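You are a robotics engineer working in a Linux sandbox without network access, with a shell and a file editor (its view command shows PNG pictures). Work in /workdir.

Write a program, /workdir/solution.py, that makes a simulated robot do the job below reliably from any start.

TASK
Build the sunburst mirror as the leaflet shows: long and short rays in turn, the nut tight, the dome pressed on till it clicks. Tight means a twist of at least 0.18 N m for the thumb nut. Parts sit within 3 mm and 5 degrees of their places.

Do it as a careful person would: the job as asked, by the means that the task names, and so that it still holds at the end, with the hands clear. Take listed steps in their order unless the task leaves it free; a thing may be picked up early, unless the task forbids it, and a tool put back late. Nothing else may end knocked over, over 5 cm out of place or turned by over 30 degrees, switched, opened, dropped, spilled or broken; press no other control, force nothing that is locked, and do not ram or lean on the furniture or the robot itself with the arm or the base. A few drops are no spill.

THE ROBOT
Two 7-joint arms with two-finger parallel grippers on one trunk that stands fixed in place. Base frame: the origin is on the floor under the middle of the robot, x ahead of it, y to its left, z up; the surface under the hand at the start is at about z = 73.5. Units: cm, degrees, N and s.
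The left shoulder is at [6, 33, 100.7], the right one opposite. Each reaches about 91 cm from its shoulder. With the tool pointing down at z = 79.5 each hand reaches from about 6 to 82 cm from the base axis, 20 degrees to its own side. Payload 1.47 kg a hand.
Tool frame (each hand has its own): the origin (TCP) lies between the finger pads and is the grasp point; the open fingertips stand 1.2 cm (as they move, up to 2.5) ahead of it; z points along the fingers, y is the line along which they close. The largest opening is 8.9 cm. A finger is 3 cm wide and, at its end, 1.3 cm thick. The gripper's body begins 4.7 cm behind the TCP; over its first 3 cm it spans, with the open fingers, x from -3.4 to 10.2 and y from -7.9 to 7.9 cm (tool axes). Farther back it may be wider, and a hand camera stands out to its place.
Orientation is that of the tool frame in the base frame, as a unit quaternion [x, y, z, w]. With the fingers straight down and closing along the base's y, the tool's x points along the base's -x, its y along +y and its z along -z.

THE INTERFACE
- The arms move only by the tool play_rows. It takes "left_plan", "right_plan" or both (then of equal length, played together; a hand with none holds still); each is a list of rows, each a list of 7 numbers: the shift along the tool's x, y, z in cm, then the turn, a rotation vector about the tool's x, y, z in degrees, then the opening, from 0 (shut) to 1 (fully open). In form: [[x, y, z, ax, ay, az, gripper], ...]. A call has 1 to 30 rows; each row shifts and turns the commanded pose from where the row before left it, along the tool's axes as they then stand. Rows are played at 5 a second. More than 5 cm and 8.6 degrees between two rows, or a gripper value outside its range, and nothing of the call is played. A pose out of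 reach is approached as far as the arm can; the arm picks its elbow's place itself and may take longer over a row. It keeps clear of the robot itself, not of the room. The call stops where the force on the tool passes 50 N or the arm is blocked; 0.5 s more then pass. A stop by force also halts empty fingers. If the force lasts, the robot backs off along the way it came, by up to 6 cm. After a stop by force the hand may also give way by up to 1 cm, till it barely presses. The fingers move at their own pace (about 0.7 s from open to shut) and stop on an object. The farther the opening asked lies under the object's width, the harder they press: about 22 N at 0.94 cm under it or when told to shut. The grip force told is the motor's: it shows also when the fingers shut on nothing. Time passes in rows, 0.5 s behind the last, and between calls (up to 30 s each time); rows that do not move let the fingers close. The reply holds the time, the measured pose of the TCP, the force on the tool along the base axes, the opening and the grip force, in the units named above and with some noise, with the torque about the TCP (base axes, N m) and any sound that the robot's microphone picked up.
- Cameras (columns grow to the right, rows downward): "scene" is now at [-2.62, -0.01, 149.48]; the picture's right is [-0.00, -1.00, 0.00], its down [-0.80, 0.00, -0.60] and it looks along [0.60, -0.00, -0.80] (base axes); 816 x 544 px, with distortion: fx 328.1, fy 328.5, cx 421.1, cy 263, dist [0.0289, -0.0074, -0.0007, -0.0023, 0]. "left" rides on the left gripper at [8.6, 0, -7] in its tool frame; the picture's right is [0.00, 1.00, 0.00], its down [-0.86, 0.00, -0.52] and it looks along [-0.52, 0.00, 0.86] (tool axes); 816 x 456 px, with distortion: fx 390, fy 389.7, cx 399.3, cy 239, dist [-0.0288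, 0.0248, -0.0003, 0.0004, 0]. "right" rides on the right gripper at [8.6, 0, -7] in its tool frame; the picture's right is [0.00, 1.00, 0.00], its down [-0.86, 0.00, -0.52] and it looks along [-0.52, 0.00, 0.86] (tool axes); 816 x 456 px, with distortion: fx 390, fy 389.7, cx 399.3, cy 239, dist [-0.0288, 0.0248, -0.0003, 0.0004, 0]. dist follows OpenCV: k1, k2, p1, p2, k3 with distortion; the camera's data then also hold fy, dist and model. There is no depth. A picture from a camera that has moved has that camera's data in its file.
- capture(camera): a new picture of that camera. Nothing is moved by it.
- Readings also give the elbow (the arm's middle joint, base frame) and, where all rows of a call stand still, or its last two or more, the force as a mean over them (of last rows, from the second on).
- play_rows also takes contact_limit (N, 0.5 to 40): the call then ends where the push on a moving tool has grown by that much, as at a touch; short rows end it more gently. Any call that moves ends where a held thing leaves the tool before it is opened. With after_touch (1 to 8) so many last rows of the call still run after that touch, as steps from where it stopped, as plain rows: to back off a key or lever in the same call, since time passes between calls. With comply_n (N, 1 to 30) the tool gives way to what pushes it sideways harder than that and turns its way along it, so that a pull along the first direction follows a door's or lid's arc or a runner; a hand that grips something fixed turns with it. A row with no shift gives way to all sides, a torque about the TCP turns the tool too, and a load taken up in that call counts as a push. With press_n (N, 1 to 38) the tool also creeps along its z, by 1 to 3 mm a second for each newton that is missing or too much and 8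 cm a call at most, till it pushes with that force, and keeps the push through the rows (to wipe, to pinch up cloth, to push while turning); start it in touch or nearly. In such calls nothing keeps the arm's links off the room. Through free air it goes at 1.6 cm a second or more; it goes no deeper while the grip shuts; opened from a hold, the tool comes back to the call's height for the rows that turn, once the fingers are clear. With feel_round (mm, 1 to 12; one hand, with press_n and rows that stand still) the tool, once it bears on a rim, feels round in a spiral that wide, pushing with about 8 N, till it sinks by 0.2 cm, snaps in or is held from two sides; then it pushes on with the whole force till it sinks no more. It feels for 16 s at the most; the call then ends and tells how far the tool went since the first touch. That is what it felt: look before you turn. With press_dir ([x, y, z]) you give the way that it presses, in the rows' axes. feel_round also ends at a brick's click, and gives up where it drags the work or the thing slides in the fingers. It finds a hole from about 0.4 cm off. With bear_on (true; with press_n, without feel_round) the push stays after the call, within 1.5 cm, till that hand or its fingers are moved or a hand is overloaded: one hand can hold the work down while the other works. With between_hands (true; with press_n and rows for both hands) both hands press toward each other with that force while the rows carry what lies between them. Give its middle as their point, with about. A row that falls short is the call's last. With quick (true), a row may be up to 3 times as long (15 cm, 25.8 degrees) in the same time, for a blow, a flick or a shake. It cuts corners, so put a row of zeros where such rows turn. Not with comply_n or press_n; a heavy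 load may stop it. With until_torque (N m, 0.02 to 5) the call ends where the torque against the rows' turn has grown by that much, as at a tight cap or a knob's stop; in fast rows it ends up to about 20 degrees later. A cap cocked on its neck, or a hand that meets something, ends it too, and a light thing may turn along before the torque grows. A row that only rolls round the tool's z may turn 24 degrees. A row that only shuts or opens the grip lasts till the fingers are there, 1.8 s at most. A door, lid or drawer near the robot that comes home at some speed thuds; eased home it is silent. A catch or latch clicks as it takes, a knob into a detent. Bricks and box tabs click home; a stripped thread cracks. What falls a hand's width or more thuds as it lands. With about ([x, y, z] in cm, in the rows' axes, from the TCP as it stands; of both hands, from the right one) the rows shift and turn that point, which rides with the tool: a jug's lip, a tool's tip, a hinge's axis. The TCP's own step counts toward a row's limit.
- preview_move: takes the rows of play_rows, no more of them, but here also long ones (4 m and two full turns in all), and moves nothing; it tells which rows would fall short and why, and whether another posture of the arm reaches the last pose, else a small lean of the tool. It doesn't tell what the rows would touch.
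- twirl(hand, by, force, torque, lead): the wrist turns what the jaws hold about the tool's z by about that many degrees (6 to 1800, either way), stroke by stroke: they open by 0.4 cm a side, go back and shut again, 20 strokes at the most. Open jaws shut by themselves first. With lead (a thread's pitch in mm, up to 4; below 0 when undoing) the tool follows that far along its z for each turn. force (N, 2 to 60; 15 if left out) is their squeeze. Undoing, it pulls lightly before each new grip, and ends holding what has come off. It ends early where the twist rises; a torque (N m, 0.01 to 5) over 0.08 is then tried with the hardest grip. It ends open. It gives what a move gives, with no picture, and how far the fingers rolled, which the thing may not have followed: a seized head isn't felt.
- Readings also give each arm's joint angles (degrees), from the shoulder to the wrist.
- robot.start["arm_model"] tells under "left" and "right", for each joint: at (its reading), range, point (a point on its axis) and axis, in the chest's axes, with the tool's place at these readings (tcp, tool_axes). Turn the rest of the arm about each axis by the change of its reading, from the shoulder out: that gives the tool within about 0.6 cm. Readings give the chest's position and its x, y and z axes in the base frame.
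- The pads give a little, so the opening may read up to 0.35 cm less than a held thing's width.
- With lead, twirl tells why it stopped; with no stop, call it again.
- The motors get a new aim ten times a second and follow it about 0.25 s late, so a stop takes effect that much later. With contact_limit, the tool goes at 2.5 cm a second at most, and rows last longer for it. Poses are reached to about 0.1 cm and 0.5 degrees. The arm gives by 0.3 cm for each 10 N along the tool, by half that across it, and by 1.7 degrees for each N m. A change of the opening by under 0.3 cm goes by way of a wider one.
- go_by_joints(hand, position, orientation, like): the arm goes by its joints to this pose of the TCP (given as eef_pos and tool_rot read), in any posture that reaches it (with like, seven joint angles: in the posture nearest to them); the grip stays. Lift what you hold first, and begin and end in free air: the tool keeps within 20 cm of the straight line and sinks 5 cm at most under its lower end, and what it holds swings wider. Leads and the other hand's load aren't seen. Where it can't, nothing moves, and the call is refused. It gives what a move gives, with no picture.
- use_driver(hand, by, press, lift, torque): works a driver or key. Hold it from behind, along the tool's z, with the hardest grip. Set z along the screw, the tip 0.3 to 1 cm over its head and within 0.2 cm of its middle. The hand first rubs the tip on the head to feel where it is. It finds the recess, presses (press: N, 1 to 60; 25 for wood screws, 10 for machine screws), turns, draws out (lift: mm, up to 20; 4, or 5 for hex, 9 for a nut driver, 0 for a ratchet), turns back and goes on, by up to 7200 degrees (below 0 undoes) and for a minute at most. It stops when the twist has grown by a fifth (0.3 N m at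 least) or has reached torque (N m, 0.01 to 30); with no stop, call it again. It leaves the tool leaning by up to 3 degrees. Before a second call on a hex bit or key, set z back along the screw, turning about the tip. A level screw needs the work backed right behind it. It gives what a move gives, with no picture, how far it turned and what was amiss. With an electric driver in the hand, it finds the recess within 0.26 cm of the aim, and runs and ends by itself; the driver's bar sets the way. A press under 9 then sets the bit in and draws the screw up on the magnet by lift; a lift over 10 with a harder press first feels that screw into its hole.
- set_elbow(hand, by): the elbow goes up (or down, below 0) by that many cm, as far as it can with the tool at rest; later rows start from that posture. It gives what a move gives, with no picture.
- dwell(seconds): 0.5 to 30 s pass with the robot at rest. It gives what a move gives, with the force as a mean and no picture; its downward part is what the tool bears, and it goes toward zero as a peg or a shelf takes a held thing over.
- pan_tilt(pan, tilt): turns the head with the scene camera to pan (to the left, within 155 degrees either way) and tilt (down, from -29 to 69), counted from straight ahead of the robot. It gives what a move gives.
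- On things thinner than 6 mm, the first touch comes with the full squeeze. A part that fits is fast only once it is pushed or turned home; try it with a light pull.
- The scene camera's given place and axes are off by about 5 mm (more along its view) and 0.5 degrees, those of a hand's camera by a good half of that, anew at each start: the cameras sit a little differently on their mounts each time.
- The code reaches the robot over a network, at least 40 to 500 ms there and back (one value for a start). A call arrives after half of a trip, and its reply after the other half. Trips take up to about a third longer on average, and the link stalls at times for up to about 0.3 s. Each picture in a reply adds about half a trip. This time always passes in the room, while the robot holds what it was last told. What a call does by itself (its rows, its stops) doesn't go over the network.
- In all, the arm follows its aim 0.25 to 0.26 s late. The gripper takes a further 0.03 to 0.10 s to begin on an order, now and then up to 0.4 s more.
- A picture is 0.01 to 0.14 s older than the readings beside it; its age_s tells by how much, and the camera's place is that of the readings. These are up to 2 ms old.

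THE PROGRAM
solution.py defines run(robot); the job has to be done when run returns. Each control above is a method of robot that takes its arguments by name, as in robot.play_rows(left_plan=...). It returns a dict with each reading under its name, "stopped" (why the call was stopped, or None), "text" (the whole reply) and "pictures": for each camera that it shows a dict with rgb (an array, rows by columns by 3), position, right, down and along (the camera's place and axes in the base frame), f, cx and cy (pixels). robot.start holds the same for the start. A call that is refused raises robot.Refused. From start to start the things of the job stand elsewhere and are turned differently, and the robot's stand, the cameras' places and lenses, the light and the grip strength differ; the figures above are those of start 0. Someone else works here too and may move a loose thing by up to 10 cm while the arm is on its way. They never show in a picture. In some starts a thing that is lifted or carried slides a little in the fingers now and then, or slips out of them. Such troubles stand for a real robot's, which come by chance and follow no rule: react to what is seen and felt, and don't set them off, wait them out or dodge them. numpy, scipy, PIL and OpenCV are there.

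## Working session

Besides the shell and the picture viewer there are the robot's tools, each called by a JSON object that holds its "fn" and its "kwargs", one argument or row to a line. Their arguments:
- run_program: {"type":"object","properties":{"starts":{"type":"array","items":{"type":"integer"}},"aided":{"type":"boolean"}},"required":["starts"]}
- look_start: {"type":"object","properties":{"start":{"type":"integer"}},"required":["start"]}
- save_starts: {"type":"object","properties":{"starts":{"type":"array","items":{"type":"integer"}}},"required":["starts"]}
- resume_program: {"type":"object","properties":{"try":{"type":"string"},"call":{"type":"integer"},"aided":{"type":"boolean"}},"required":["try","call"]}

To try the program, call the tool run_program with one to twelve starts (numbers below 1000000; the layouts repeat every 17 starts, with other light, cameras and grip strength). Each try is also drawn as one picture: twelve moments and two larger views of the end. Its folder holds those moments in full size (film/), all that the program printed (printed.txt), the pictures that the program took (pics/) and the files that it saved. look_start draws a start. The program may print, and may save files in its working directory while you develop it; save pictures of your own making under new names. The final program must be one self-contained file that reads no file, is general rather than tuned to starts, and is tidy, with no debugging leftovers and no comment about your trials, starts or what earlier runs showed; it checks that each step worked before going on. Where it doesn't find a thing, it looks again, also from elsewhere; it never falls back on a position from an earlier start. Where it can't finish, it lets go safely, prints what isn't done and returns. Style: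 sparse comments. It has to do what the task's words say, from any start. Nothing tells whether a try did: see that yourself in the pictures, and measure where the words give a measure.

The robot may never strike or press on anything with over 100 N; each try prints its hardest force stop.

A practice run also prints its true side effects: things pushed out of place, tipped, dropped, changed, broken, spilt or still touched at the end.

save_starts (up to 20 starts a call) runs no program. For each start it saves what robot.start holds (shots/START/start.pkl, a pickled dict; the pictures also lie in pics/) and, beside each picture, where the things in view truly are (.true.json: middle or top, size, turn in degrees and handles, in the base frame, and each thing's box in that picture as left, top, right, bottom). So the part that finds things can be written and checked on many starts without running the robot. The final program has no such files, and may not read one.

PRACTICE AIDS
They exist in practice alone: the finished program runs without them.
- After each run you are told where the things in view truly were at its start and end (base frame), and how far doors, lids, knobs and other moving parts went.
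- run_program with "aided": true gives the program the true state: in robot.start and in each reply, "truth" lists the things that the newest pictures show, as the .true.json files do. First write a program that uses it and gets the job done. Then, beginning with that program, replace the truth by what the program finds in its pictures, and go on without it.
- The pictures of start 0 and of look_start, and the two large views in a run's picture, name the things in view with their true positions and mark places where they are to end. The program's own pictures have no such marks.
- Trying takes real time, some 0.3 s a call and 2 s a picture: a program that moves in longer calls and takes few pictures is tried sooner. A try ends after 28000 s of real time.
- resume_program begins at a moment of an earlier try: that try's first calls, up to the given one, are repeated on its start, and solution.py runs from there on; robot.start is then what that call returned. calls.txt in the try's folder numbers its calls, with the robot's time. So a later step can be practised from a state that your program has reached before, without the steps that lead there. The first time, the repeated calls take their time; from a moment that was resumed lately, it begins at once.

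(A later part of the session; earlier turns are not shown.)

```bash
cd /workdir; cat dev/src/g_job.py
```

```text
# ---------------------------------------------------------------- the job

SURVEY = ((46, 48), (65, 35), (46, 22), (63, 9), (48, -4))
TIGHT = 0.27                      # N m


class Builder(Planner):
    def __init__(self, robot):
        self.robot, self.readings = robot, dict(robot.start)
        super().__init__([Arm(robot, name, self.readings) for name in ("left", "right")])
        self.surveys = 0
        self.rays_checked = self.snug = self.tight = self.clicked = False

    def travel(self, arm, goal):
        arm.go(*self.way(arm, goal))

    def park(self, arm):
        if length(arm.aim.p - arm.park.p) > 1:
            arm.move(arm.aim.height(max(HIGH, arm.aim.p[2])), arm.park)
            arm.unwind(arm.park)

    def use(self, arm):
        """Makes an arm ready for work, with the other one out of its way."""
        self.park(self.other(arm))
        if abs(arm.joints[2]) > 40 or self.readings[arm.name + "_elbow"][2] < 108:
            self.park(arm)
        self.current = arm
        return arm

    def survey(self):
        """Looks over the whole table, each time from other places."""
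        for arm in self.arms:
            self.park(arm)
            arm.set_gap(1.0)
        self.readings.update(self.robot.pan_tilt(pan=0, tilt=50))
        views = [View(self.robot.capture(camera="scene")["pictures"]["scene"])]
        shift = ((0, 0), (-6, 6), (2, -5))[self.surveys % 3]
        self.surveys += 1
        for arm in self.arms:
            yaw = -90 * arm.side
            for x, y in np.add(SURVEY, shift):
                arm.move(Pose([x, y * arm.side, HIGH + 1], yaw, lean(yaw, -20)))
                views.append(arm.picture())
            self.park(arm)
        self.scene = Scene(self.scene.hub_model)
        self.scene.observe(*views)
        note("survey", [(p.kind, round(p.score, 2)) for p in self.scene.parts if p.score < 1.5], len(self.scene.parts))

    def look(self, arm, pose):
        if pose is None:
            raise Trouble("no place to look from")
        self.travel(arm, pose)
        view = arm.picture()
        if arm.grip:
            self.gauge(arm, view)
            view.cover(view.open, arm.grip.part_at(arm.pose), 0, 0.5)
        self.scene.observe(view)
        return view

    def sight(self, arm, part, pose, height=7.0):
        """Looks at a part from close by, and from farther up if it doesn't show. It must be where it was thought to be."""
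        if part.fallen:
            self.travel(arm, pose.raised(5))
            return part
        for extra in (0, 3, 9):
            view = self.look(arm, self.viewpoint(arm, pose, max(arm.gap, arm.opening), height + extra))
            seen = self.scene.nearest(part, 15 if NEEDED[part.kind] == 1 else 2)
            if seen and seen.view is view:
                turned = wrap(seen.yaw - part.yaw, 360 if part.kind in RAYS or part.slots else 30)
                if length(seen.xy - part.xy) > 2 or (abs(turned) > 12 and (part.kind in RAYS or 0 < len(part.slots) < 12)):
                    raise Trouble(f"the {part.kind} has been moved")
                seen.yaw = part.yaw + turned * (part.kind in RAYS or part.kind == "hub")
                note("sight", seen, truth=seen)
                return seen
        self.scene.forget(seen)
        raise Trouble(f"the {part.kind} is not where it was")

    def calibrate(self, arm):
        """Finds how the hand's camera really sits, from views of the hub on all sides."""
        hub, poses, views = self.hub, self.check_poses(arm), []
        self.failures += [(arm.name, pose) for pose in poses]
        self.use(arm).set_gap(4.0)
        for pose in poses:
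            self.travel(arm, pose)
            views.append(arm.picture())
        mount = calibrate(views, hub)
        note("mount", arm.name, mount, len(views))
        self.scene.forget(hub)
        if mount is None:
            raise Trouble("the views of the hub don't agree")
        arm.mount, arm.calibrated = mount, len(views)
        del self.failures[-len(poses):]
        for view in {part.view for part in self.scene.parts if part.view and part.view.arm is arm} | set(views):
            view.remount(mount)
        self.scene.parts = [replace(part.view.fit(part, (7, 4, 3)), score=part.score) if part.view and part.view.arm is arm
                            else part for part in self.scene.parts]
        self.scene.observe(views[-1])

    # ---- taking and putting down

    def holds(self, arm, view=None):
        """Whether the load is in the fingers. Of the bezel, which is held from inside, only a picture tells."""
        if arm.grip.kind != "bezel":
            return abs(arm.opening - arm.grip.opening) < 0.4
        bezel = arm.grip.part_at(arm.pose)
        washer = (view or arm.picture()).fit(replace(bezel, kind="washer", z=bezel.z + 0.2), (12, 8, 5, 3))
        note("washer", washer, washer.xy - bezel.xy, truth=bezel)
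        return washer.score > 0.45 and length(washer.xy - bezel.xy) < 0.7

    def check_hold(self, arm, view=None):
        if not self.holds(arm, view):
            raise Trouble(f"the {arm.grip.kind} is not in the fingers")

    def pick(self, grip, part):
        arm, hold = self.use(grip.arm), HOLD[part.kind]
        pose = grip.pose_for(part)
        self.failures.append((arm.name, pose))
        arm.set_gap(max(hold.wide, 4.0))
        part = self.sight(arm, part, pose, 7.0 if arm.calibrated else 10.0)
        pose = grip.pose_for(part)
        gap = self.approach_gap(part, pose)
        if gap is None:
            raise Trouble(f"no room for the fingers round the {part.kind}")
        arm.gap = gap
        arm.settle(pose.raised(2.6))
        if part.kind == "bezel":
            arm.lower(pose.p[2] - 0.4)
        else:
            arm.lower(pose.p[2], 4.0, 0.3)
        if arm.pose.p[2] > pose.p[2] + 0.4:
            self.scene.forget(part)
            raise Trouble(f"the fingers met something above the {part.kind}")
        arm.set_gap(hold.asked)
        note("grasp", arm.name, part, grip.turn, gap, arm.opening, arm.pose.p - pose.p)
        if not (1.2 if part.fallen and part.kind in RAYS else hold.held - 0.2) < arm.opening < hold.held + 0.4:
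            arm.set_gap(gap)
            self.scene.forget(part)
            raise Trouble(f"the fingers missed the {part.kind}")
        ahead = 0 if part.kind == "bezel" else (part.xy - arm.pose.p[:2]) @ arm.pose.axes[:2, 0]
        grip.offset = np.array([ahead, 0, arm.pose.p[2] - part.z])
        arm.grip, grip.opening = grip, arm.opening
        self.scene.forget(part)
        arm.rise(CARRY + 0.2)
        self.check_hold(arm)
        self.failures.pop()

    def gauge(self, arm, view):
        """Sees whether the load is still there, and whether it has slid along the fingers."""
        self.check_hold(arm, view)
        grip, along = arm.grip, unit(arm.pose.yaw)
        if grip.kind in ("bezel", "hub") or grip.fallen:
            return
        expected = grip.part_at(arm.pose)
        fits = [view.fit(replace(expected, xy=expected.xy + shift * along)) for shift in (0, -0.45, 0.45, -0.9, 0.9)]
        best = max(fits, key=lambda part: part.score)
        shift = (best.xy - expected.xy) @ along
        note("gauge", fits[0], (fits[0].xy - expected.xy) @ rot_z(arm.pose.yaw)[:2, :2], "best", best.score, shift, truth=expected)
        if abs(shift) > 0.35 and best.score > max(0.6, fits[0].score + 0.15 * (best is not fits[0]) - 0.01):
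            grip.offset = grip.offset - (shift, 0, 0)
            note("SLID")

    def release(self, arm, lift=0.0):
        if lift:
            arm.rise(lift)
        arm.set_gap(HOLD[arm.grip.kind].narrow)
        arm.grip = None

    def put(self, arm, spot):
        """Sets the load down on the table."""
        grip = arm.grip
        pose = grip.pose_for(spot)
        self.failures.append((arm.name, pose))
        self.look(arm, self.viewpoint(arm, pose, arm.opening, 5.0))
        if self.crowding(spot, None, 1.0):
            raise Trouble("the place is taken")
        arm.settle(pose.raised(CARRY))
        arm.lower(pose.p[2] - 0.15, step=0.3)
        self.release(arm, 0.4 * (spot.kind == "bezel"))
        arm.rise(4)
        self.failures.pop()
        if grip.fallen:
            return self.look_round(arm, spot.xy, spot.kind)
        if spot.kind == "hub":
            self.scene.set_hub(spot)
        else:
            self.scene.parts.append(spot)
        self.sight(arm, spot, pose)

    def roll_over(self, ray):
        """Turns a ray that lies on its side or its back by a quarter, from hand to hand."""
        grip = next((grip for _, grip in self.grips(ray, (1.4 if ray.roll % 2 else 0.8,)) if self.handover(grip, ray)), None)
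        if grip is None:
            return self.set_aside([ray], self.scene.hub_model.xy, shared=True)
        self.pick(grip, ray)
        plan = self.handover(grip, ray)
        if plan is None:
            raise Trouble("no room to pass the ray over")
        taking, give, take = plan
        giver, taker = grip.arm, taking.arm
        self.failures.append((giver.name, give))
        self.travel(giver, give)
        giver.settle(give)
        self.check_hold(giver)
        taker.set_gap(3.6)
        try:
            self.travel(taker, take.backed(6))
            taker.settle(take.backed(3))
            taker.go(taker.aim.backed(-3), step=0.3, contact_limit=4)
            taker.set_gap(0)
            note("handover", giver.name, giver.pose.p - give.p, taker.pose.p - take.p, giver.opening, taker.opening, self.readings[taker.name + "_ft_force"], giver.joints, taker.joints)
            if not 1.2 < taker.opening < 2.5:
                raise Trouble("the other hand missed the ray")
            taking.opening = taker.opening
            giver.grip, taker.grip, self.current = None, taking, taker
        finally:
            empty = self.other(self.current)
            empty.set_gap(3.6)
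            empty.move(empty.aim.backed(6), step=1.0)
            self.park(empty)
        self.failures.pop()
        self.put_away(taker)

    def put_away(self, arm):
        grip, place = arm.grip, (arm.pose.p[:2], self.scene.hub_model.xy)
        spot = (grip.fallen and self.parking(grip, *place, shared=True)) or self.parking(grip, *place)
        if spot is None:
            raise Trouble(f"no place for the {grip.kind}")
        self.put(arm, spot)

    def set_aside(self, parts, site, shared=False):
        """Carries one of these parts to a free place, or drags one to where it can be taken, or makes room for that."""
        neighbours = [other for part in parts for other in self.crowding(part, part, 7.0)]
        for group in (parts, neighbours):
            for part in group:
                for _, grip in (self.grips(part) or self.grips(part, ALONGS.get(part.kind)))[:4]:
                    spot = self.parking(grip, part.xy, site, part, shared and group is parts)
                    if spot:
                        self.pick(grip, part)
                        return self.put(grip.arm, spot)
            if any(self.drag(part) for part in group):
                return None
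        raise Trouble("the parts in question can't be moved")

    def drag(self, part):
        """Slides a part over the table into the open; returns whether there was a way to."""
        plan = self.dragging(part)
        if plan is None:
            return False
        catch, shift = plan
        arm = self.use(catch.arm)
        self.failures.append((arm.name, catch.pose))
        arm.set_gap(max(catch.gap, 4.0))
        seen = self.sight(arm, part, catch.pose)
        pose = catch.pose.shifted(at(seen.xy - part.xy, 0))
        note("drag", seen, length(pose.tilt), catch.gap, catch.asked, shift)
        arm.gap = catch.gap
        arm.settle(pose.raised(2.5))
        arm.lower(pose.p[2] - 0.3 * (catch.gap == 0), 4.0, 0.3)
        if arm.pose.p[2] > pose.p[2] + 0.4:
            raise Trouble(f"the fingers met something above the {part.kind}")
        arm.set_gap(catch.asked)
        pressing = {} if catch.gap else {"press_n": 5, "press_dir": (-UP @ pose.axes).tolist()}
        arm.move(arm.aim.shifted(at(shift, 0)), step=0.5, **pressing or {"contact_limit": 12})
        note("dragged", arm.pose.p - pose.p, arm.opening, self.readings["stopped"], truth=replace(seen, xy=seen.xy + shift))
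        arm.aim = arm.pose
        arm.set_gap(catch.gap)
        arm.go(arm.aim.shifted(at(-0.3 * shift / length(shift) * (catch.gap == catch.asked), 0.2)), arm.aim.raised(4), step=2.0)
        seen.xy = seen.xy + (arm.pose.p - pose.p)[:2] * (catch.gap > 0)
        if seen.fallen:
            self.scene.forget(seen)
        self.look_round(arm, seen.xy, seen.kind if seen.fallen else None)
        return True

    def views_round(self, arm, xy, twists):
        arm.set_gap(1.0)
        for twist in twists[::-1] if arm.twist_now() > 0 else twists:
            yaw = arm.azimuth(xy) + 180 + twist
            spots = (Pose(at(xy + 1.5 * unit(yaw) - back * unit(arm.azimuth(xy)), TABLE + 17), yaw) for back in (0, 5, 10))
            spot = next((spot for spot in spots if self.allows(arm, spot, arm.gap)), None)
            try:
                if spot:
                    self.travel(arm, spot)
                    yield arm.picture()
            except Trouble:
                self.park(arm)

    def look_round(self, arm, xy, lost=None):
        """Looks at a place and its surroundings from all sides."""
        views = list(self.views_round(arm, xy, (-120, -60, 0, 60, 120)))
        self.scene.examine(views, xy, lost)

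    def seek(self):
        """Looks for what is missing: all over the table, then closely at the hub and at every small thing."""
        self.survey()
        hub = self.hub
        for xy in [hub.xy] + sorted(self.scene.small_things(), key=lambda xy: length(xy - hub.xy))[:5]:
            if not self.scene.missing() or self.to_calibrate():
                return
            self.look_round(self.use(min(self.arms, key=lambda arm: length(xy - arm.shoulder[:2]))), xy)
        if self.scene.missing():
            raise Trouble("not found: " + ", ".join(self.scene.missing()))

    # ---- the leaflet's steps

    def move_hub(self, site):
        hub = self.hub
        blockers = self.crowding(replace(hub, xy=site), hub)
        if blockers:
            return self.set_aside(blockers, site)
        for _, grip in self.grips(hub):
            spot = replace(hub, xy=site)
            pose = grip.pose_for(spot)
            if self.allows(grip.arm, pose, HOLD["hub"].wide, [hub]) and self.viewpoint(grip.arm, pose, 4.0):
                self.pick(grip, hub)
                return self.put(grip.arm, spot)
        if not self.drag(hub):
            raise Trouble("the hub can't be moved")

    def bring(self, arm, yaw, height):
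        """Carries the load over the hub and sees where the hub is now."""
        hub = self.hub
        return self.sight(arm, hub, Pose(at(hub.xy, TABLE + arm.grip.offset[2]), yaw), height)

    def add_ray(self, kind):
        plan = self.insertion(kind, self.current)
< truncated lines 328-329 >
...ind)
            blockers = [part for slot in self.free_slots(kind) for part in self.crowding(hub.seat(kind, slot), None, 3.0)]
            return self.set_aside(blockers or rays, hub.xy, shared=not blockers)
        ray, grip, slot = plan
        arm = grip.arm
        self.pick(grip, ray)
        self.failures.append((arm.name, grip.pose_for(self.hub.seat(kind, slot))))
        for _ in range(2):
            seat = self.bring(arm, grip.pose_for(self.hub.seat(kind, slot)).yaw, 5.5).seat(kind, slot)
            if self.crowding(seat, None, 0.3):
                raise Trouble("something lies in the way of the slot")
            pose = grip.pose_for(seat)
            self.travel(arm, pose.raised(CARRY))
            arm.settle(pose.raised(1.15))
            sunk = arm.sink(pose.p[2], 0.17)
            note("insert", slot, (arm.pose.p - pose.p) @ rot_z(seat.yaw), truth=seat)
            self.check_hold(arm)
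            if sunk:
                break
        self.release(arm)
        arm.rise(3)
        self.check_seat(arm, kind, slot)
        self.failures.pop()

    def check_seat(self, arm, kind, slot):
        """Counts a ray as put in only if its tang feels flush with the hub and it is seen in its slot."""
        hub = self.hub
        tang = Pose(at(hub.xy + 4.2 * unit(hub.yaw + 30 * slot), TABLE + 1.4 + tip_ahead(0)), arm.aim.yaw)
        arm.gap = 0
        arm.go(tang.raised(1.5))
        flush = arm.sink(tang.p[2], 0.2)
        note("touch", arm.pose.p[2] - tang.p[2])
        arm.gap = 4.0
        self.scene.set_hub(replace(hub, slots={**hub.slots, slot: kind}))
        try:
            hub = self.sight(arm, self.hub, Pose(at(hub.xy, TABLE + 2.8), tang.yaw), 9)
            seat = hub.seat(kind, slot)
            ray = hub.view.fit(seat)
            note("seat", ray, (ray.xy - seat.xy) @ rot_z(seat.yaw)[:2, :2], ray.yaw - seat.yaw, truth=ray)
            if not flush or ray.score < 0.4 or length(ray.xy - seat.xy) > 0.35 or abs(ray.yaw - seat.yaw) > 4:
                raise Trouble("the ray is not in its slot")
        except Trouble:
            del self.scene.hub_model.slots[slot]
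            raise

    def check_rays(self):
        """Looks over all twelve slots once more before the bezel covers them."""
        arm, hub = self.use(self.current), self.hub
        views = list(self.views_round(arm, hub.xy, (-90, 0, 90)))
        for slot, kind in list(hub.slots.items()):
            seat = hub.seat(kind, slot)
            fits = [view.fit(seat) for view in views if view.shows(seat.edges()[:, :3]).mean() > 0.6]
            note("audit", slot, np.array([[ray.score, length(ray.xy - seat.xy)] for ray in fits]))
            if fits and not any(ray.score > 0.35 and length(ray.xy - seat.xy) < 0.5 for ray in fits):
                del hub.slots[slot]
        self.rays_checked = len(hub.slots) == 12
        if not self.rays_checked:
            raise Trouble("a ray is out of its slot")

    def take_for_stud(self, kind):
        """Picks up the part; returns the hand that holds it, or nothing if the part had to be moved first."""
        part, hub = self.scene.of_kind(kind)[0], self.hub
        grip = next((grip for _, grip in self.grips(part) if self.stud_yaw(grip.arm, kind) is not None), None)
        if grip is None:
            return self.set_aside([part], hub.xy)
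        self.pick(grip, part)
        return grip.arm

    def stud_yaw(self, arm, kind):
        hub = self.hub
        for twist in (100, 70, 40, 0) if kind == "nut" else (0, 30, -30, 60, -60, 90, -90):
            pose = Pose(at(hub.xy, TABLE + 4.5), arm.azimuth(hub.xy) + 180 + twist)
            if self.allows(arm, pose, HOLD[kind].wide, [hub], spare=1.0) and self.viewpoint(arm, pose, HOLD[kind].wide, 4):
                return pose.yaw
        return None

    def over_stud(self, arm, kind):
        """Brings the load just over the stud; returns the pose that would hold it in its place."""
        yaw = self.stud_yaw(arm, kind)
        if yaw is None:
            raise Trouble("the hand can't get at the stud")
        seat = replace(self.bring(arm, yaw, 6.5).seat(kind), yaw=yaw - arm.grip.turn)
        pose = arm.grip.pose_for(seat)
        arm.settle(pose.raised(TABLE + CARRY - seat.z))
        return pose

    def check_stud(self, arm, kind, height):
        """Counts a part as put on only if it is seen in the middle of the hub."""
        hub = self.hub
        self.scene.set_hub(replace(hub, stack=hub.stack + [kind]))
        try:
            hub = self.sight(arm, self.hub, Pose(at(hub.xy, TABLE + 4), arm.aim.yaw))
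            part = hub.view.fit(replace(hub.seat(kind), z=TABLE + height), (10, 6, 4, 3))
            note("stacked", part, part.xy - hub.xy, "z", hub.view.fit(part, rises=True).z - TABLE, truth=part)
            if part.score < 0.4 or length(part.xy - hub.xy) > 0.3:
                raise Trouble(f"the {kind} is not on the stud")
        except Trouble:
            self.scene.hub_model.stack.pop()
            raise

    def onto_stud(self, arm, kind, above, slack):
        for _ in range(3):
            pose = self.over_stud(arm, kind)
            sunk = arm.sink(pose.p[2] + above, slack)
            note("stud", arm.pose.p - pose.p, truth=self.hub.seat(kind))
            if sunk:
                return
        raise Trouble(f"the {kind} doesn't go onto the stud")

    def add_bezel(self):
        arm = self.take_for_stud("bezel")
        if arm:
            self.onto_stud(arm, "bezel", 0.0, 0.45)
            self.release(arm, 0.4)
            arm.rise(3)
            self.check_stud(arm, "bezel", SEAT_HEIGHT["bezel"])

    def stroke(self, arm, start, angle, pace, **options):
        """Grips the nut, turns it, lets go and turns back; returns the angle at which a twist stopped it, if one did."""
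        stopped = arm.play([[0] * 7] * 2 + [[0, 0, 0, 0, 0, pace, 0]] * int(angle / pace), **options)
        turned = wrap(start.yaw - arm.pose.yaw - 90) + 90
        note("stroke", stopped and stopped[:17], arm.pose.p, turned, self.readings[arm.name + "_torque"], arm.opening, truth=self.hub.seat("nut"))
        arm.set_gap(HOLD["nut"].wide)
        count = int(abs(turned) / 20) + 1
        arm.play([[0, 0, arm.pose.p[2] - start.p[2], 0, 0, 0, arm.gap]] + [[0, 0, 0, 0, 0, -turned / count, arm.gap]] * count)
        arm.aim = arm.pose
        arm.settle(Pose(at(arm.pose.p, start.p[2]), start.yaw))
        return turned if "torque" in (stopped or "") else None

    def add_nut(self):
        arm = self.take_for_stud("nut")
        if arm:
            self.onto_stud(arm, "nut", 0.72, 0.11)
            arm.grip = None
            self.stroke(arm, arm.pose, self.swing(arm, arm.aim), 20, press_n=8)
            arm.rise(3)
            self.check_stud(arm, "nut", 2.45)

    def over_nut(self):
        """Brings a hand to look at the nut; returns it and the pose that has the nut between its fingers."""
        arms = [arm for arm in self.arms if self.stud_yaw(arm, "nut") is not None]
        if not arms:
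            raise Trouble("no hand gets at the nut")
        arm = self.use(self.current if self.current in arms else arms[0])
        arm.set_gap(HOLD["nut"].wide)
        pose = Pose(at(self.hub.xy, NUT_GRIP), self.stud_yaw(arm, "nut"))
        return arm, Pose(at(self.sight(arm, self.hub, pose).xy, NUT_GRIP), pose.yaw)

    def spin_nut(self):
        """Runs the nut down until it bears on the bezel."""
        arm, pose = self.over_nut()
        arm.settle(pose.raised(2))
        angle = self.swing(arm, pose)
        if arm.lower(NUT_GRIP) or angle < 60:
            raise Trouble("the fingers don't get round the nut")
        for _ in range(3200 // angle):
            if self.stroke(arm, pose, angle, 20, press_n=8, until_torque=0.12) is not None:
                break
        arm.rise(3)
        self.snug = True

    def tighten(self):
        """The last turn, with the other hand holding the work still."""
        arm, _ = self.over_nut()
        helper, hub = self.other(arm), self.hub
        plan = self.pinning(arm, helper)
        if plan is None:
            raise Trouble("the other hand finds no hold on the work")
        pin, pose = plan
        self.failures.append((helper.name, pin))
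        arm.go(pose.raised(2))
        arm.settle(pose.raised(2))
        helper.set_gap(0)
        outside = pin.shifted(at(8 * (pin.p[:2] - hub.xy) / length(pin.p[:2] - hub.xy), 5))
        stops = 0
        try:
            self.travel(helper, outside)
            helper.settle(pin.raised(1.5))
            if not helper.lower(pin.p[2] - 0.6):
                raise Trouble("the other hand found nothing to hold")
            if arm.lower(NUT_GRIP):
                raise Trouble("the fingers don't get round the nut")
            for _ in range(7):
                helper.play([[0] * 7] * 2, press_n=10, bear_on=True, press_dir=(-UP @ pin.axes).tolist())
                note("pin", helper.pose.p - pin.p, self.readings[helper.name + "_ft_force"], helper.joints, truth=hub)
                turned = self.stroke(arm, pose, 75, 3, until_torque=TIGHT)
                stops = 0 if turned is None else stops + 1
                if stops > 1 and turned < 15:
                    self.tight = True
                    break
        finally:
            note("helper", self.readings["text"][:250] if not self.tight else "", helper.pose.p - pin.p, helper.joints, pin.p, pin.yaw, pin.tilt)
            arm.set_gap(HOLD["nut"].wide)
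            arm.move(arm.aim.raised(3))
            helper.aim = helper.pose
            helper.move(helper.aim.raised(2), outside)
            self.park(helper)
        if not self.tight:
            self.snug = stops > 0
            raise Trouble("the nut doesn't come tight")
        self.failures.pop()

    def push(self, arm, **options):
        arm.play([[0] * 7] * 3, **options)
        arm.aim = arm.pose
        note("dome", arm.sounds, arm.pose.p[2] - TABLE, self.readings["stopped"])

    def add_dome(self):
        arm = self.take_for_stud("dome")
        if arm:
            pose = self.over_stud(arm, "dome")
            arm.sounds = ""
            arm.lower(pose.p[2] - 0.1, step=0.15)
            note("stud", arm.pose.p - pose.p, truth=self.hub.seat("dome"))
            self.check_hold(arm)
            for force in (12, 16, 20):
                self.push(arm, press_n=force, **{} if arm.heard_click else {"feel_round": 4})
                if arm.heard_click:
                    break
            self.clicked = arm.heard_click
            self.release(arm)
            arm.rise(3)
            self.check_stud(arm, "dome", SEAT_HEIGHT["dome"])

    def press_dome(self):
        """Presses the dome home from above."""
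        arm, hub = self.use(self.current), self.hub
        arm.set_gap(4.0)
        top = TABLE + SEAT_HEIGHT["dome"] + HEIGHT["dome"] + tip_ahead(0)
        pose = Pose(at(hub.xy, top), self.stud_yaw(arm, "dome"))
        pose = Pose(at(self.sight(arm, hub, pose).xy, top), pose.yaw)
        arm.gap = 0
        arm.settle(pose.raised(2))
        arm.lower(top - 0.3)
        self.push(arm, press_n=30)
        self.clicked = arm.heard_click or abs(arm.pose.p[2] - top) < 0.2
        arm.rise(3)
        if not self.clicked:
            self.hub.stack.pop()
            raise Trouble("the dome doesn't click")

    # ---- the whole

    def step(self):
        """Does the next thing that is due."""
        if self.to_calibrate():
            return self.calibrate(self.to_calibrate())
        fallen = max((part for part in self.scene.parts if part.fallen), key=lambda part: part.z, default=None)
        if fallen:
            return self.set_aside([fallen], self.scene.hub_model.xy, True) if fallen.propped else self.roll_over(fallen)
        if self.scene.missing():
            return self.seek()
        hub = self.hub
        site = None if hub.slots else self.site()
        wedged = [] if hub.slots else [part for part in self.crowding(hub, hub, 16.0) if not self.grips(part)]
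        if site is not None:
            self.move_hub(site)
        elif wedged:
            self.set_aside(wedged, hub.xy)
        elif len(hub.slots) < 12:
            self.add_ray("long" if list(hub.slots.values()).count("long") < 6 else "short")
        elif not self.rays_checked:
            self.check_rays()
        elif "bezel" not in hub.stack:
            self.add_bezel()
        elif "nut" not in hub.stack:
            self.add_nut()
        elif not self.snug:
            self.spin_nut()
        elif not self.tight:
            self.tighten()
        elif "dome" not in hub.stack:
            self.add_dome()
        else:
            self.press_dome()

    def recover(self, arm):
        """Puts down what the hand still holds, or else looks round where it is."""
        if arm.grip and self.holds(arm):
            return self.put_away(arm)
        lost, xy = arm.grip and arm.grip.kind, arm.pose.p[:2]
        arm.grip = None
        arm.move(arm.aim.height(max(arm.aim.p[2], TABLE + 9)))
        self.look_round(arm, xy, lost)

    def withdraw(self, arm):
        """Lowers any load until it rests, lets go and leaves the table."""
        try:
            if arm.grip:
                arm.lower(TABLE + arm.grip.offset[2] - 0.2, step=0.5)
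                self.release(arm)
            self.park(arm)
        except Trouble as trouble:
            print(trouble)

    def lift_off(self):
        for arm in self.arms:
            away = np.array([-4, 0, HIGH + 2 - arm.aim.p[2]])
            arm.follow([arm.aim.shifted(share * away) for share in np.linspace(0, 1, 3 + int(length(away) / 3))[1:]])
            arm.unwind(arm.park)

    def undone(self):
        """The steps that are still to do."""
        built = [piece.kind for piece in self.scene.hub_model.pieces()]
        steps = [f"{kind} ray" if kind in RAYS else kind for kind, count in NEEDED.items() for _ in range(count - built.count(kind))]
        return steps + ["tightening the nut"] * (not self.tight) + ["the dome's click"] * (not self.clicked)

    def build(self):
        self.lift_off()
        fewest, setbacks, tries, troubled = np.inf, 0, 0, False
        while self.undone() and setbacks < 8 and tries < 25:
            try:
                if self.current and (troubled or self.current.grip):
                    troubled = False
                    self.recover(self.current)
                self.step()
            except Trouble as trouble:
                note("TROUBLE", trouble, self.readings["clock"], around(self.current))
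                note(dump(self) or "")
                print(trouble)
                setbacks, troubled = setbacks + 1, True
            tries += 1
            if len(self.undone()) < fewest:
                fewest, setbacks, tries = len(self.undone()), 0, 0
        for arm in self.arms:
            self.withdraw(arm)
        if self.undone():
            print("Not done:", ", ".join(self.undone()))


def run(robot):
    Builder(robot).build()
```

```bash
cd /workdir; grep -nE "stroke|pin|helper|TROUBLE|stacked" runs/029_start29/log.txt | cut -c1-260 | tail -90
```

```text
275:1187 stroke None [51.21, 8.78, 78.13] 75.13 [0.01, 0.04, 0.02] 2.91 | true [0.08, 0.02] z 75.9 yaw 86.0 t180
276:1192 pin [0.09, 0.03, -0.32] [-2.1, 0.1, 8.6] [-7.5, 26.5, 3.3, 126.2, 65.6, 55.4, -56.2] | true [0.08, 0.02] z 74.9 yaw -89.0 t0
277:1193 stroke None [51.19, 8.82, 78.06] 74.81 [0.02, 0.02, -0.03] 3.00 | true [0.08, 0.02] z 75.9 yaw 11.0 t180
278:1197 pin [0.09, 0.03, -0.32] [-2.5, 0.4, 10.4] [-7.6, 26.5, 3.3, 126.2, 65.6, 55.5, -56.3] | true [0.08, 0.02] z 74.9 yaw -89.0 t0
279:1198 stroke None [51.25, 8.8, 78.08] 75.13 [0.01, 0.0, 0.01] 2.93 | true [0.08, 0.02] z 75.9 yaw -63.0 t180
280:1202 pin [0.09, 0.03, -0.32] [-1.3, 0.7, 9.1] [-7.5, 26.5, 3.4, 126.2, 65.6, 55.4, -56.2] | true [0.08, 0.02] z 74.9 yaw -88.0 t0
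281:1203 stroke None [51.21, 8.84, 78.08] 75.29 [0.0, 0.01, 0.01] 2.99 | true [0.08, 0.02] z 75.9 yaw -138.0 t180
282:1210 pin [0.09, 0.03, -0.32] [-2.7, -0.3, 11.1] [-7.6, 26.5, 3.4, 126.2, 65.6, 55.4, -56.3] | true [0.08, 0.02] z 74.9 yaw -88.0 t0
283:1211 stroke None [51.17, 8.81, 78.07] 75.13 [0.0, -0.03, -0.01] 2.85 | true [0.08, 0.02] z 75.9 yaw 147.0 t180
284:1218 pin [0.1, 0.03, -0.32] [-1.9, 1.8, 11.5] [-7.6, 26.5, 3.4, 126.2, 65.6, 55.4, -56.3] | true [0.08, 0.02] z 74.9 yaw -88.0 t0
285:1219 stroke None [51.13, 8.94, 78.07] 75.29 [0.0, -0.03, -0.04] 3.02 | true [-0.02, 0.12] z 75.9 yaw 72.0 t179
286:1226 pin [0.1, 0.03, -0.32] [-2.2, 0.3, 9.2] [-7.6, 26.5, 3.4, 126.2, 65.6, 55.4, -56.2] | true [-0.02, 0.12] z 74.9 yaw -89.0 t0
287:1227 stroke None [51.12, 8.93, 78.09] 74.88 [-0.06, -0.01, 0.03] 2.88 | true [-0.02, 0.12] z 75.9 yaw -2.0 t180
288:1232 helper clock: 2960.3
297:1237 TROUBLE the nut doesn't come tight 2970.50 right [51.1, 8.9, 81.0] o4.44 hub[51.1,8.9,74.9]-89.0;bezel[51.1,8.8,75.6]82.0;nut[51.2,8.9,75.9]-2.0
300:1257 stroke None [51.2, 8.93, 77.86] 200.61 [-0.02, 0.02, 0.02] 2.92 | true [0.05, 0.1] z 75.9 yaw 166.0 t180
301:1264 stroke None [51.22, 8.85, 77.82] 200.45 [0.06, -0.01, 0.02] 2.93 | true [0.15, 0.0] z 75.9 yaw -36.0 t180
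302:1269 stroke stopped in row 9  [51.34, 8.8, 77.8] 113.85 [0.03, -0.01, -0.05] 2.97 | true [0.25, 0.1] z 75.9 yaw -144.0 t180
304:1283 helper clock: 3062.9
312:1288 TROUBLE the left arm was out of reach 3074.00 right [51.3, 8.8, 83.1] o4.41 hub[51.4,8.9,74.9]-89.0;bezel[51.3,8.9,75.6]81.0;nut[51.4,8.9,75.9]-144.0
315:1307 helper clock: 3118.8
323:1312 TROUBLE the left arm was out of reach 3130.50 right [51.4, 8.8, 83.1] o4.41 hub[51.4,8.9,74.9]-89.0;bezel[51.3,8.9,75.6]81.0;nut[51.4,8.9,75.9]-144.0
326:1338 pin [-0.02, -0.07, -0.34] [-3.6, 4.8, 13.7] [36.2, 28.9, 26.3, 126.2, -76.1, 66.4, 60.1] | true [0.09, 0.06] z 74.9 yaw -89.0 t0
327:1339 stroke None [51.35, 8.81, 78.13] 74.86 [0.01, 0.0, -0.01] 2.96 | true [0.09, -0.04] z 75.9 yaw 141.0 t180
328:1343 pin [-0.01, -0.07, -0.34] [-1.9, 3.2, 10.9] [36.1, 28.8, 26.3, 126.2, -76.1, 66.3, 60.0] | true [-0.01, 0.06] z 74.9 yaw -89.0 t0
329:1344 stroke None [51.32, 8.82, 78.12] 75.08 [-0.02, 0.0, -0.01] 2.97 | true [-0.01, -0.04] z 75.9 yaw 66.0 t180
330:1351 pin [0.0, -0.08, -0.34] [-1.5, 2.4, 10.1] [36.1, 28.8, 26.3, 126.2, -76.1, 66.3, 60.0] | true [-0.01, 0.06] z 74.9 yaw -89.0 t0
331:1352 stroke None [51.26, 8.91, 78.15] 74.97 [-0.01, -0.03, 0.06] 2.97 | true [-0.01, 0.06] z 75.9 yaw -9.0 t180
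332:1359 pin [0.0, -0.08, -0.34] [-1.3, 2.3, 9.5] [36.1, 28.8, 26.3, 126.2, -76.1, 66.3, 60.0] | true [-0.01, 0.06] z 74.9 yaw -89.0 t0
333:1360 stroke None [51.17, 8.84, 78.08] 75.33 [0.02, 0.0, 0.02] 2.97 | true [-0.11, -0.04] z 75.9 yaw -85.0 t180
334:1367 pin [0.0, -0.09, -0.33] [-1.5, 2.7, 10.1] [36.1, 28.8, 26.3, 126.2, -76.1, 66.3, 60.0] | true [-0.01, 0.06] z 74.9 yaw -89.0 t0
335:1368 stroke None [51.14, 8.84, 78.15] 75.10 [0.03, -0.11, 0.04] 2.96 | true [-0.11, -0.04] z 75.9 yaw -159.0 t180
336:1373 pin [0.0, -0.09, -0.33] [-2.6, 3.5, 10.5] [36.1, 28.8, 26.3, 126.2, -76.1, 66.3, 60.0] | true [-0.01, 0.06] z 74.9 yaw -89.0 t0
337:1374 stroke None [51.18, 8.76, 78.11] 74.97 [0.02, -0.01, -0.01] 2.98 | true [-0.11, -0.04] z 76.0 yaw 126.0 t179
338:1381 pin [0.0, -0.09, -0.33] [-1.9, 3.1, 10.6] [36.2, 28.8, 26.3, 126.2, -76.1, 66.3, 60.0] | true [-0.01, -0.04] z 74.9 yaw -89.0 t0
339:1382 stroke None [51.37, 8.75, 78.12] 74.97 [0.01, 0.01, -0.01] 2.98 | true [0.09, -0.04] z 75.9 yaw 52.0 t180
340:1388 helper clock: 3279.1
349:1393 TROUBLE the nut doesn't come tight 3288.70 right [51.3, 8.8, 81.0] o4.38 hub[51.3,8.8,74.9]-89.0;bezel[51.3,8.9,75.6]81.0;nut[51.3,8.8,75.9]52.0
352:1415 stroke stopped in row 12 [51.39, 8.7, 77.79] 191.14 [-0.02, -0.04, -0.01] 2.95 | true [0.07, -0.1] z 75.9 yaw -132.0 t180
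354:1439 pin [0.02, -0.01, -0.03] [-3.3, 2.0, 13.3] [-62.8, -43.9, 121.5, 132.4, -28.4, 30.3, -58.4] | true [-0.01, 0.04] z 74.9 yaw -90.0 t0
355:1440 stroke None [51.3, 8.75, 78.13] 74.89 [0.02, -0.01, -0.01] 2.97 | true [-0.01, -0.06] z 75.9 yaw 152.0 t180
356:1444 pin [0.02, -0.01, -0.03] [-3.4, 2.8, 11.5] [-62.8, -43.9, 121.5, 132.4, -28.3, 30.3, -58.5] | true [-0.01, -0.06] z 74.9 yaw -90.0 t0
357:1445 stroke None [51.35, 8.74, 78.15] 75.15 [-0.03, -0.03, 0.0] 2.97 | true [-0.11, -0.06] z 75.9 yaw 77.0 t180
358:1452 pin [0.03, -0.01, -0.03] [-3.2, 0.6, 7.9] [-62.8, -43.9, 121.4, 132.4, -28.2, 30.3, -58.5] | true [-0.11, -0.06] z 74.9 yaw -90.0 t0
359:1453 stroke None [51.22, 8.74, 78.09] 75.25 [-0.02, 0.0, -0.05] 2.93 | true [-0.01, -0.16] z 75.9 yaw 2.0 t180
360:1457 pin [0.03, -0.02, -0.03] [-2.1, 1.1, 8.0] [-62.8, -43.9, 121.4, 132.4, -28.1, 30.3, -58.6] | true [-0.01, -0.06] z 74.9 yaw -90.0 t0
361:1458 stroke None [51.25, 8.74, 78.1] 75.00 [0.02, -0.01, -0.01] 2.99 | true [-0.11, -0.06] z 75.9 yaw -74.0 t180
362:1465 pin [0.03, -0.02, -0.03] [-3.2, 2.0, 11.1] [-62.8, -43.9, 121.4, 132.4, -28.1, 30.3, -58.6] | true [-0.11, -0.06] z 74.9 yaw -90.0 t0
363:1466 stroke None [51.22, 8.75, 78.15] 74.74 [0.03, -0.02, -0.01] 2.91 | true [-0.11, -0.06] z 75.9 yaw -151.0 t180
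364:1470 pin [0.04, -0.02, -0.03] [-2.6, 1.9, 8.3] [-62.8, -43.9, 121.4, 132.4, -28.1, 30.2, -58.6] | true [-0.01, -0.06] z 74.9 yaw -90.0 t0
365:1471 stroke None [51.21, 8.77, 78.1] 75.15 [0.02, -0.03, 0.02] 2.98 | true [-0.11, -0.06] z 75.9 yaw 132.0 t180
366:1478 pin [0.04, -0.02, -0.03] [-1.9, 1.2, 7.3] [-62.8, -43.9, 121.4, 132.4, -28.0, 30.3, -58.6] | true [-0.01, -0.06] z 74.9 yaw -90.0 t0
367:1479 stroke None [51.15, 8.88, 78.13] 75.25 [0.02, -0.01, 0.05] 2.94 | true [-0.21, 0.04] z 75.9 yaw 56.0 t180
368:1482 helper clock: 3469.6
377:1487 TROUBLE the nut doesn't come tight 3479.20 right [51.1, 8.8, 81.1] o4.32 hub[51.3,8.8,74.9]-90.0;bezel[51.3,8.8,75.6]80.0;nut[51.3,8.7,75.9]56.0
380:1505 stroke None [51.41, 8.79, 77.9] 200.85 [0.08, 0.06, -0.03] 2.89 | true [0.06, 0.05] z 75.9 yaw -133.0 t180
381:1512 stroke stopped in row 10 [51.51, 8.68, 77.79] 125.90 [0.05, -0.07, 0.02] 2.97 | true [0.16, -0.05] z 75.9 yaw 98.0 t180
383:1533 pin [-0.02, -0.03, -0.01] [-4.0, 5.0, 13.8] [48.9, 26.0, 12.2, 126.5, -71.3, 60.6, 147.2] | true [0.04, -0.01] z 74.9 yaw -89.0 t0
384:1534 stroke None [51.38, 8.74, 78.16] 74.82 [0.03, -0.03, -0.01] 2.92 | true [-0.06, -0.01] z 75.9 yaw 23.0 t180
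385:1541 pin [0.02, -0.06, 0.01] [-2.3, 2.1, 8.0] [48.8, 26.0, 12.2, 126.5, -71.3, 60.4, 147.2] | true [0.04, -0.01] z 74.9 yaw -89.0 t0
386:1542 stroke None [51.24, 8.84, 78.16] 75.08 [0.02, -0.05, 0.01] 2.95 | true [-0.16, 0.09] z 75.9 yaw -53.0 t180
387:1549 pin [0.02, -0.06, -0.0] [-0.3, 2.0, 9.5] [48.9, 26.0, 12.2, 126.6, -71.5, 60.5, 147.4] | true [-0.06, 0.09] z 74.9 yaw -88.0 t0
388:1550 stroke None [51.31, 8.79, 78.08] 75.18 [0.03, 0.02, 0.0] 2.96 | true [-0.16, 0.09] z 75.9 yaw -130.0 t180
389:1554 pin [0.02, -0.07, -0.0] [-1.5, 2.1, 9.9] [48.9, 26.0, 12.2, 126.6, -71.5, 60.5, 147.4] | true [-0.06, 0.09] z 74.9 yaw -88.0 t0
390:1555 stroke None [51.25, 8.83, 78.09] 75.18 [0.02, -0.05, -0.01] 2.98 | true [-0.16, 0.09] z 75.9 yaw 153.0 t180
391:1560 pin [0.03, -0.07, 0.01] [-0.2, 0.9, 8.1] [48.9, 26.0, 12.2, 126.6, -71.4, 60.4, 147.4] | true [-0.06, 0.09] z 74.9 yaw -88.0 t0
392:1561 stroke None [51.25, 8.82, 78.18] 75.33 [-0.05, -0.05, 0.0] 3.01 | true [-0.16, -0.01] z 75.9 yaw 77.0 t180
393:1568 pin [0.03, -0.07, -0.0] [-1.4, 1.6, 10.1] [48.9, 26.0, 12.2, 126.5, -71.5, 60.5, 147.4] | true [-0.06, 0.09] z 74.9 yaw -88.0 t0
394:1569 stroke None [51.24, 8.77, 78.17] 74.56 [0.0, -0.02, 0.02] 2.91 | true [-0.16, -0.01] z 75.9 yaw 2.0 t180
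395:1576 pin [0.03, -0.07, 0.01] [-1.2, 1.6, 9.0] [48.9, 26.0, 12.2, 126.6, -71.4, 60.4, 147.4] | true [-0.06, 0.09] z 74.9 yaw -88.0 t0
396:1577 stroke None [51.28, 8.72, 78.15] 75.08 [0.08, -0.08, 0.02] 3.01 | true [-0.06, -0.11] z 75.9 yaw -74.0 t180
397:1580 helper clock: 3663.0
406:1585 TROUBLE the nut doesn't come tight 3673.70 right [51.2, 8.7, 81.0] o4.41 hub[51.4,8.7,74.9]-89.0;bezel[51.4,8.7,75.6]80.0;nut[51.4,8.6,75.9]-74.0
409:1606 stroke stopped in row 12 [51.57, 8.63, 77.79] 198.25 [-0.01, 0.05, -0.07] 2.91 | true [0.04, 0.03] z 75.9 yaw 83.0 t180
411:1628 pin [0.06, -0.01, -0.02] [-2.8, 1.6, 11.7] [-15.8, 27.3, 12.3, 125.0, 60.7, 53.5, 36.9] | true [0.05, -0.02] z 74.9 yaw -89.0 t0
412:1629 stroke None [51.42, 8.74, 78.1] 74.96 [0.06, -0.02, -0.02] 3.02 | true [-0.05, -0.02] z 75.9 yaw 8.0 t180
413:1635 pin [0.1, -0.02, -0.02] [-4.1, 1.7, 10.6] [-15.7, 27.3, 12.3, 124.9, 60.8, 53.4, 36.9] | true [0.05, -0.02] z 74.9 yaw -89.0 t0
414:1636 stroke None [51.41, 8.78, 78.14] 75.05 [0.02, 0.02, 0.0] 2.93 | true [-0.05, 0.08] z 75.9 yaw -66.0 t180
415:1643 pin [0.1, -0.02, -0.01] [-2.3, 1.4, 9.6] [-15.7, 27.3, 12.3, 124.9, 60.8, 53.4, 36.9] | true [0.05, 0.08] z 74.9 yaw -89.0 t0
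416:1644 stroke None [51.4, 8.78, 78.13] 75.05 [-0.03, 0.05, 0.01] 3.01 | true [-0.05, -0.02] z 75.9 yaw -141.0 t180
417:1651 pin [0.11, -0.02, -0.01] [-2.6, 1.1, 9.3] [-15.7, 27.3, 12.3, 125.0, 60.8, 53.3, 36.8] | true [-0.05, 0.08] z 74.9 yaw -90.0 t0
418:1652 stroke None [51.35, 8.83, 78.1] 74.96 [0.03, -0.04, 0.02] 2.89 | true [-0.05, -0.02] z 75.9 yaw 144.0 t180
419:1659 pin [0.11, -0.02, -0.01] [-3.0, 1.8, 12.0] [-15.7, 27.3, 12.3, 124.9, 60.9, 53.4, 36.8] | true [-0.05, -0.02] z 74.9 yaw -90.0 t0
420:1660 stroke None [51.34, 8.83, 78.03] 74.56 [0.07, -0.02, 0.01] 2.98 | true [-0.05, -0.02] z 75.9 yaw 68.0 t180
421:1664 pin [0.11, -0.03, -0.01] [-1.8, 1.1, 9.7] [-15.7, 27.3, 12.3, 125.0, 60.9, 53.3, 36.8] | true [-0.05, -0.02] z 74.9 yaw -90.0 t0
422:1665 stroke None [51.32, 8.84, 78.17] 75.21 [0.01, -0.03, 0.0] 2.94 | true [-0.15, -0.02] z 76.0 yaw -7.0 t179
423:1669 pin [0.12, -0.02, -0.01] [-1.8, -0.3, 12.0] [-15.7, 27.3, 12.2, 124.9, 60.9, 53.4, 36.8] | true [-0.05, -0.02] z 74.9 yaw -90.0 t0
424:1670 stroke None [51.3, 8.8, 78.14] 75.21 [0.04, 0.0, 0.01] 2.99 | true [-0.15, -0.02] z 75.9 yaw -82.0 t180
425:1674 helper clock: 3852.2
434:1680 TROUBLE the nut doesn't come tight 3865.40 right [51.3, 8.8, 81.1] o4.39 hub[51.4,8.7,74.9]-90.0;bezel[51.4,8.8,75.6]80.0;nut[51.3,8.7,75.9]-82.0
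```

```bash
cd /workdir; cat dev/src/a_base.py dev/src/b_arm.py
```

```text
"""Builds the sunburst mirror. Units: cm, degrees, N; positions are in the base frame."""
import itertools
from collections import Counter
from dataclasses import dataclass, field, replace

import cv2
import numpy as np
from scipy import fft, ndimage
from scipy.optimize import least_squares, linear_sum_assignment
from scipy.spatial.transform import Rotation

TABLE = 73.5
HIGH = 104.0                      # a TCP height that clears everything on the table
FULL_OPENING = 8.9
UP = np.array([0.0, 0.0, 1.0])


class Trouble(Exception):
    """A step did not work out; the scene has to be looked at again."""


def rot(vector):
    return Rotation.from_rotvec(vector, degrees=True).as_matrix()


def rot_z(angle):
    c, s = np.cos(np.radians(angle)), np.sin(np.radians(angle))
    return np.array([[c, -s, 0.0], [s, c, 0.0], [0.0, 0.0, 1.0]])


def unit(angle):
    return np.array([np.cos(np.radians(angle)), np.sin(np.radians(angle))])


def heading(vector):
    return float(np.degrees(np.arctan2(vector[1], vector[0])))


def wrap(angle, period=360.0):
    return (angle + period / 2) % period - period / 2


def at(xy, z):
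    return np.array([xy[0], xy[1], z], float)


def length(vector):
    return float(np.linalg.norm(vector))


def tip_ahead(opening):
    """How far the fingertips stand ahead of the TCP at this opening."""
    return float(np.interp(opening, [0, 0.8, 2.2, 3.6, 4.9, 6.7, 8.9], [2.42, 2.5, 2.53, 2.49, 2.33, 1.96, 1.25]))


# ---------------------------------------------------------------- arms

@dataclass
class Pose:
    """A tool pose: yaw is where the hand camera looks, tilt a rotation vector away from fingers-down."""
    p: np.ndarray
    yaw: float
    tilt: np.ndarray = None

    def __post_init__(self):
        self.p = np.array(self.p, float)
        self.tilt = np.zeros(3) if self.tilt is None else np.array(self.tilt, float)

    @classmethod
    def of(cls, p, axes):
        normal = np.cross(-UP, axes[:, 2])
        tilt = normal / max(length(normal), 1e-9) * np.degrees(np.arctan2(length(normal), -axes[2, 2]))
        return cls(p, heading(-(rot(-tilt) @ axes)[:, 0]), tilt)

    @property
    def axes(self):
        return rot(self.tilt) @ rot_z(self.yaw) @ np.diag([-1.0, 1.0, -1.0])

    def shifted(self, by):
        return Pose(self.p + by, self.yaw, self.tilt)

    def raised(self, by):
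        return self.shifted(by * UP)

    def backed(self, by):
        return self.shifted(-by * self.axes[:, 2])

    def height(self, z):
        return Pose(at(self.p, z), self.yaw, self.tilt)


def lean(direction, angle):
    """The tilt that swings the fingertips toward a heading."""
    return angle * at(unit(direction - 90), 0)


class Arm:
    WRIST_GAP = 38                # the last joint is kept this far from its dead point
    SPAN = 64.0                   # from the shoulder to the wrist, with the elbow still bent

    def __init__(self, robot, name, readings):
        self.robot, self.name, self.readings = robot, name, readings
        self.side = 1 if name == "left" else -1
        self.shoulder = np.array(readings["chest position"]) + robot.start["arm_model"][name]["point"][0]
        self.park = Pose([30, 46 * self.side, HIGH], 180)
        self.mount = np.zeros(6)
        self.calibrated = 0       # the number of views that the mount was found from
        self.gap = min(self.opening, FULL_OPENING)
        self.aim = self.pose
        self.grip = None
        self.sounds = ""

    @property
    def pose(self):
        axes = Rotation.from_quat(self.readings[self.name + "_tool_rot"]).as_matrix()
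        return Pose.of(self.readings[self.name + "_eef_pos"], axes)

    @property
    def opening(self):
        return self.readings[self.name + "_opening"]

    @property
    def joints(self):
        return self.readings[self.name + "_joint angles"]

    @property
    def heard_click(self):
        return "snap" in self.sounds or "click" in self.sounds

    def azimuth(self, p):
        return heading(p[:2] - self.shoulder[:2])

    def twist(self, pose):
        """The roll of the wrist from its middle position."""
        return (pose.yaw - self.azimuth(pose.p)) % 360 - 180

    def wrist(self, pose):
        return pose.p - 24.7 * pose.axes[:, 2]

    def stretch(self, pose):
        wrist = self.wrist(pose) - self.shoulder
        return length(wrist - 7.6 * rot(pose.tilt) @ at(unit(heading(wrist)), 0))

    def reaches(self, pose, spare=0.0):
        return (abs(self.twist(pose)) < 180 - self.WRIST_GAP and length((self.wrist(pose) - self.shoulder)[:2]) > 19
                and self.stretch(pose) < self.SPAN - spare)

    def forearm(self, pose):
        """Points between the wrist and where the elbow will be."""
        wrist = self.wrist(pose)
        return np.linspace(wrist, 0.35 * wrist + 0.65 * self.shoulder + 22 * UP, 8)

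    def call(self, control, **arguments):
        try:
            reply = getattr(self.robot, control)(**arguments)
        except self.robot.Refused as refusal:
            self.aim = self.pose
            raise Trouble(f"the {self.name} arm refused: {refusal}")
        self.readings.update(reply)
        self.sounds += str(reply.get("heard") or "")
        return reply

    def course(self, start, goal, twist, step):
        """Poses on the straight way to the goal, with the wrist turning through its middle."""
        def between(t):
            p = start.p + t * (goal.p - start.p)
            yaw = self.azimuth(p) + 180 + twist + t * (self.twist(goal) - twist)
            return Pose(p, yaw, start.tilt + t * (goal.tilt - start.tilt))

        fine = np.linspace(0, 1, 13)
        poses = [between(t) for t in fine]
        effort = [max(length(b.p - a.p) / step, (abs(wrap(b.yaw - a.yaw)) + length(b.tilt - a.tilt)) / 7.5)
                  for a, b in zip(poses, poses[1:])]
        effort = np.concatenate([[0], np.cumsum(np.maximum(effort, 1e-6))])
        pace = np.ones(int(np.ceil(effort[-1])))
        if step > 1 and effort[-1] > 0.5:
            pace = np.concatenate([[0.4], pace, [0.4, 0.15]])
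        return [between(t) for t in np.interp(np.cumsum(pace) / pace.sum() * effort[-1], effort, fine)]

    def twist_now(self):
        rough = self.side * self.joints[6]
        return rough + wrap(self.twist(self.aim) - rough)

    def play(self, rows, **options):
        rows = [[float(v) for v in row[:6]] + [float(np.clip(row[6] / FULL_OPENING, 0, 1))] for row in rows]
        for first in range(0, len(rows), 30):
            reply = self.call("play_rows", **{self.name + "_plan": rows[first:first + 30]}, **options)
            if reply["stopped"] or "out of reach" in reply["text"]:
                self.aim = self.pose
                return reply["stopped"] or "out of reach"
        return None

    def follow(self, poses, **options):
        rows = []
        for pose in poses:
            axes = self.aim.axes.T
            turn = Rotation.from_matrix(axes @ pose.axes).as_rotvec(degrees=True)
            rows.append([*axes @ (pose.p - self.aim.p), *turn, self.gap])
            self.aim = pose
        return self.play(rows, **options)

    def move(self, *goals, step=4.0, **options):
        """Goes through the goals; returns why it stopped short, if it did."""
        poses, start, twist = [], self.aim, self.twist_now()
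        for goal in goals:
            poses += self.course(start, goal, twist, step)
            start, twist = goal, self.twist(goal)
        return self.follow(poses, **options)

    def go(self, *goals, **options):
        stopped = self.move(*goals, **options)
        if stopped:
            raise Trouble(f"the {self.name} arm was {stopped}")

    def settle(self, goal):
        """Goes to a nearby pose and takes out what the arm falls short by."""
        self.go(goal, step=2.0)
        for _ in range(3):
            pose = self.pose
            shift, turn = goal.p - pose.p, wrap(goal.yaw - pose.yaw)
            if length(shift[:2]) < 0.04 and abs(shift[2]) < 0.1 and abs(turn) < 0.4:
                break
            self.go(Pose(self.aim.p + shift, self.aim.yaw + turn, self.aim.tilt), step=1.0)

    def lower(self, z, limit=3.0, step=0.2):
        """Sinks to a height, or until it touches something; returns whether it did."""
        return bool(self.move(self.aim.raised(z - self.pose.p[2]), step=step, contact_limit=limit))

    def sink(self, z, slack):
        """Sinks to a height, going round in small circles under light pressure where it catches; returns whether it got there."""
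        self.lower(z - 0.35, 2.0, 0.12)
        for radius in (0.12, 0.22, 0.3):
            if self.pose.p[2] < z + slack:
                break
            points = np.vstack([np.zeros(2), ring(radius, 8), (radius, 0), np.zeros(2)])
            self.play([[*step, 0, 0, 0, 0, self.gap] for step in np.diff(points, axis=0)], press_n=2)
            self.aim = self.pose
            note("  stir", radius, self.pose.p[2] - z)
        return self.pose.p[2] < z + slack

    def rise(self, by):
        self.go(self.aim.raised(by), step=2.0)

    def set_gap(self, gap):
        self.gap = gap
        self.play([[0, 0, 0, 0, 0, 0, gap]] * 2)

    def unwind(self, pose):
        """Goes to a pose in free air with the elbow straight above the arm."""
        like = [-self.side * self.azimuth(pose.p), -30, 0, 140, 0, 70, self.side * self.twist(pose)]
        self.call("go_by_joints", hand=self.name, position=pose.p.tolist(), like=[float(v) for v in like],
                  orientation=Rotation.from_matrix(pose.axes).as_quat().tolist())
        self.aim = pose

    def picture(self):
        return View(self.robot.capture(camera=self.name)["pictures"][self.name], self)
```

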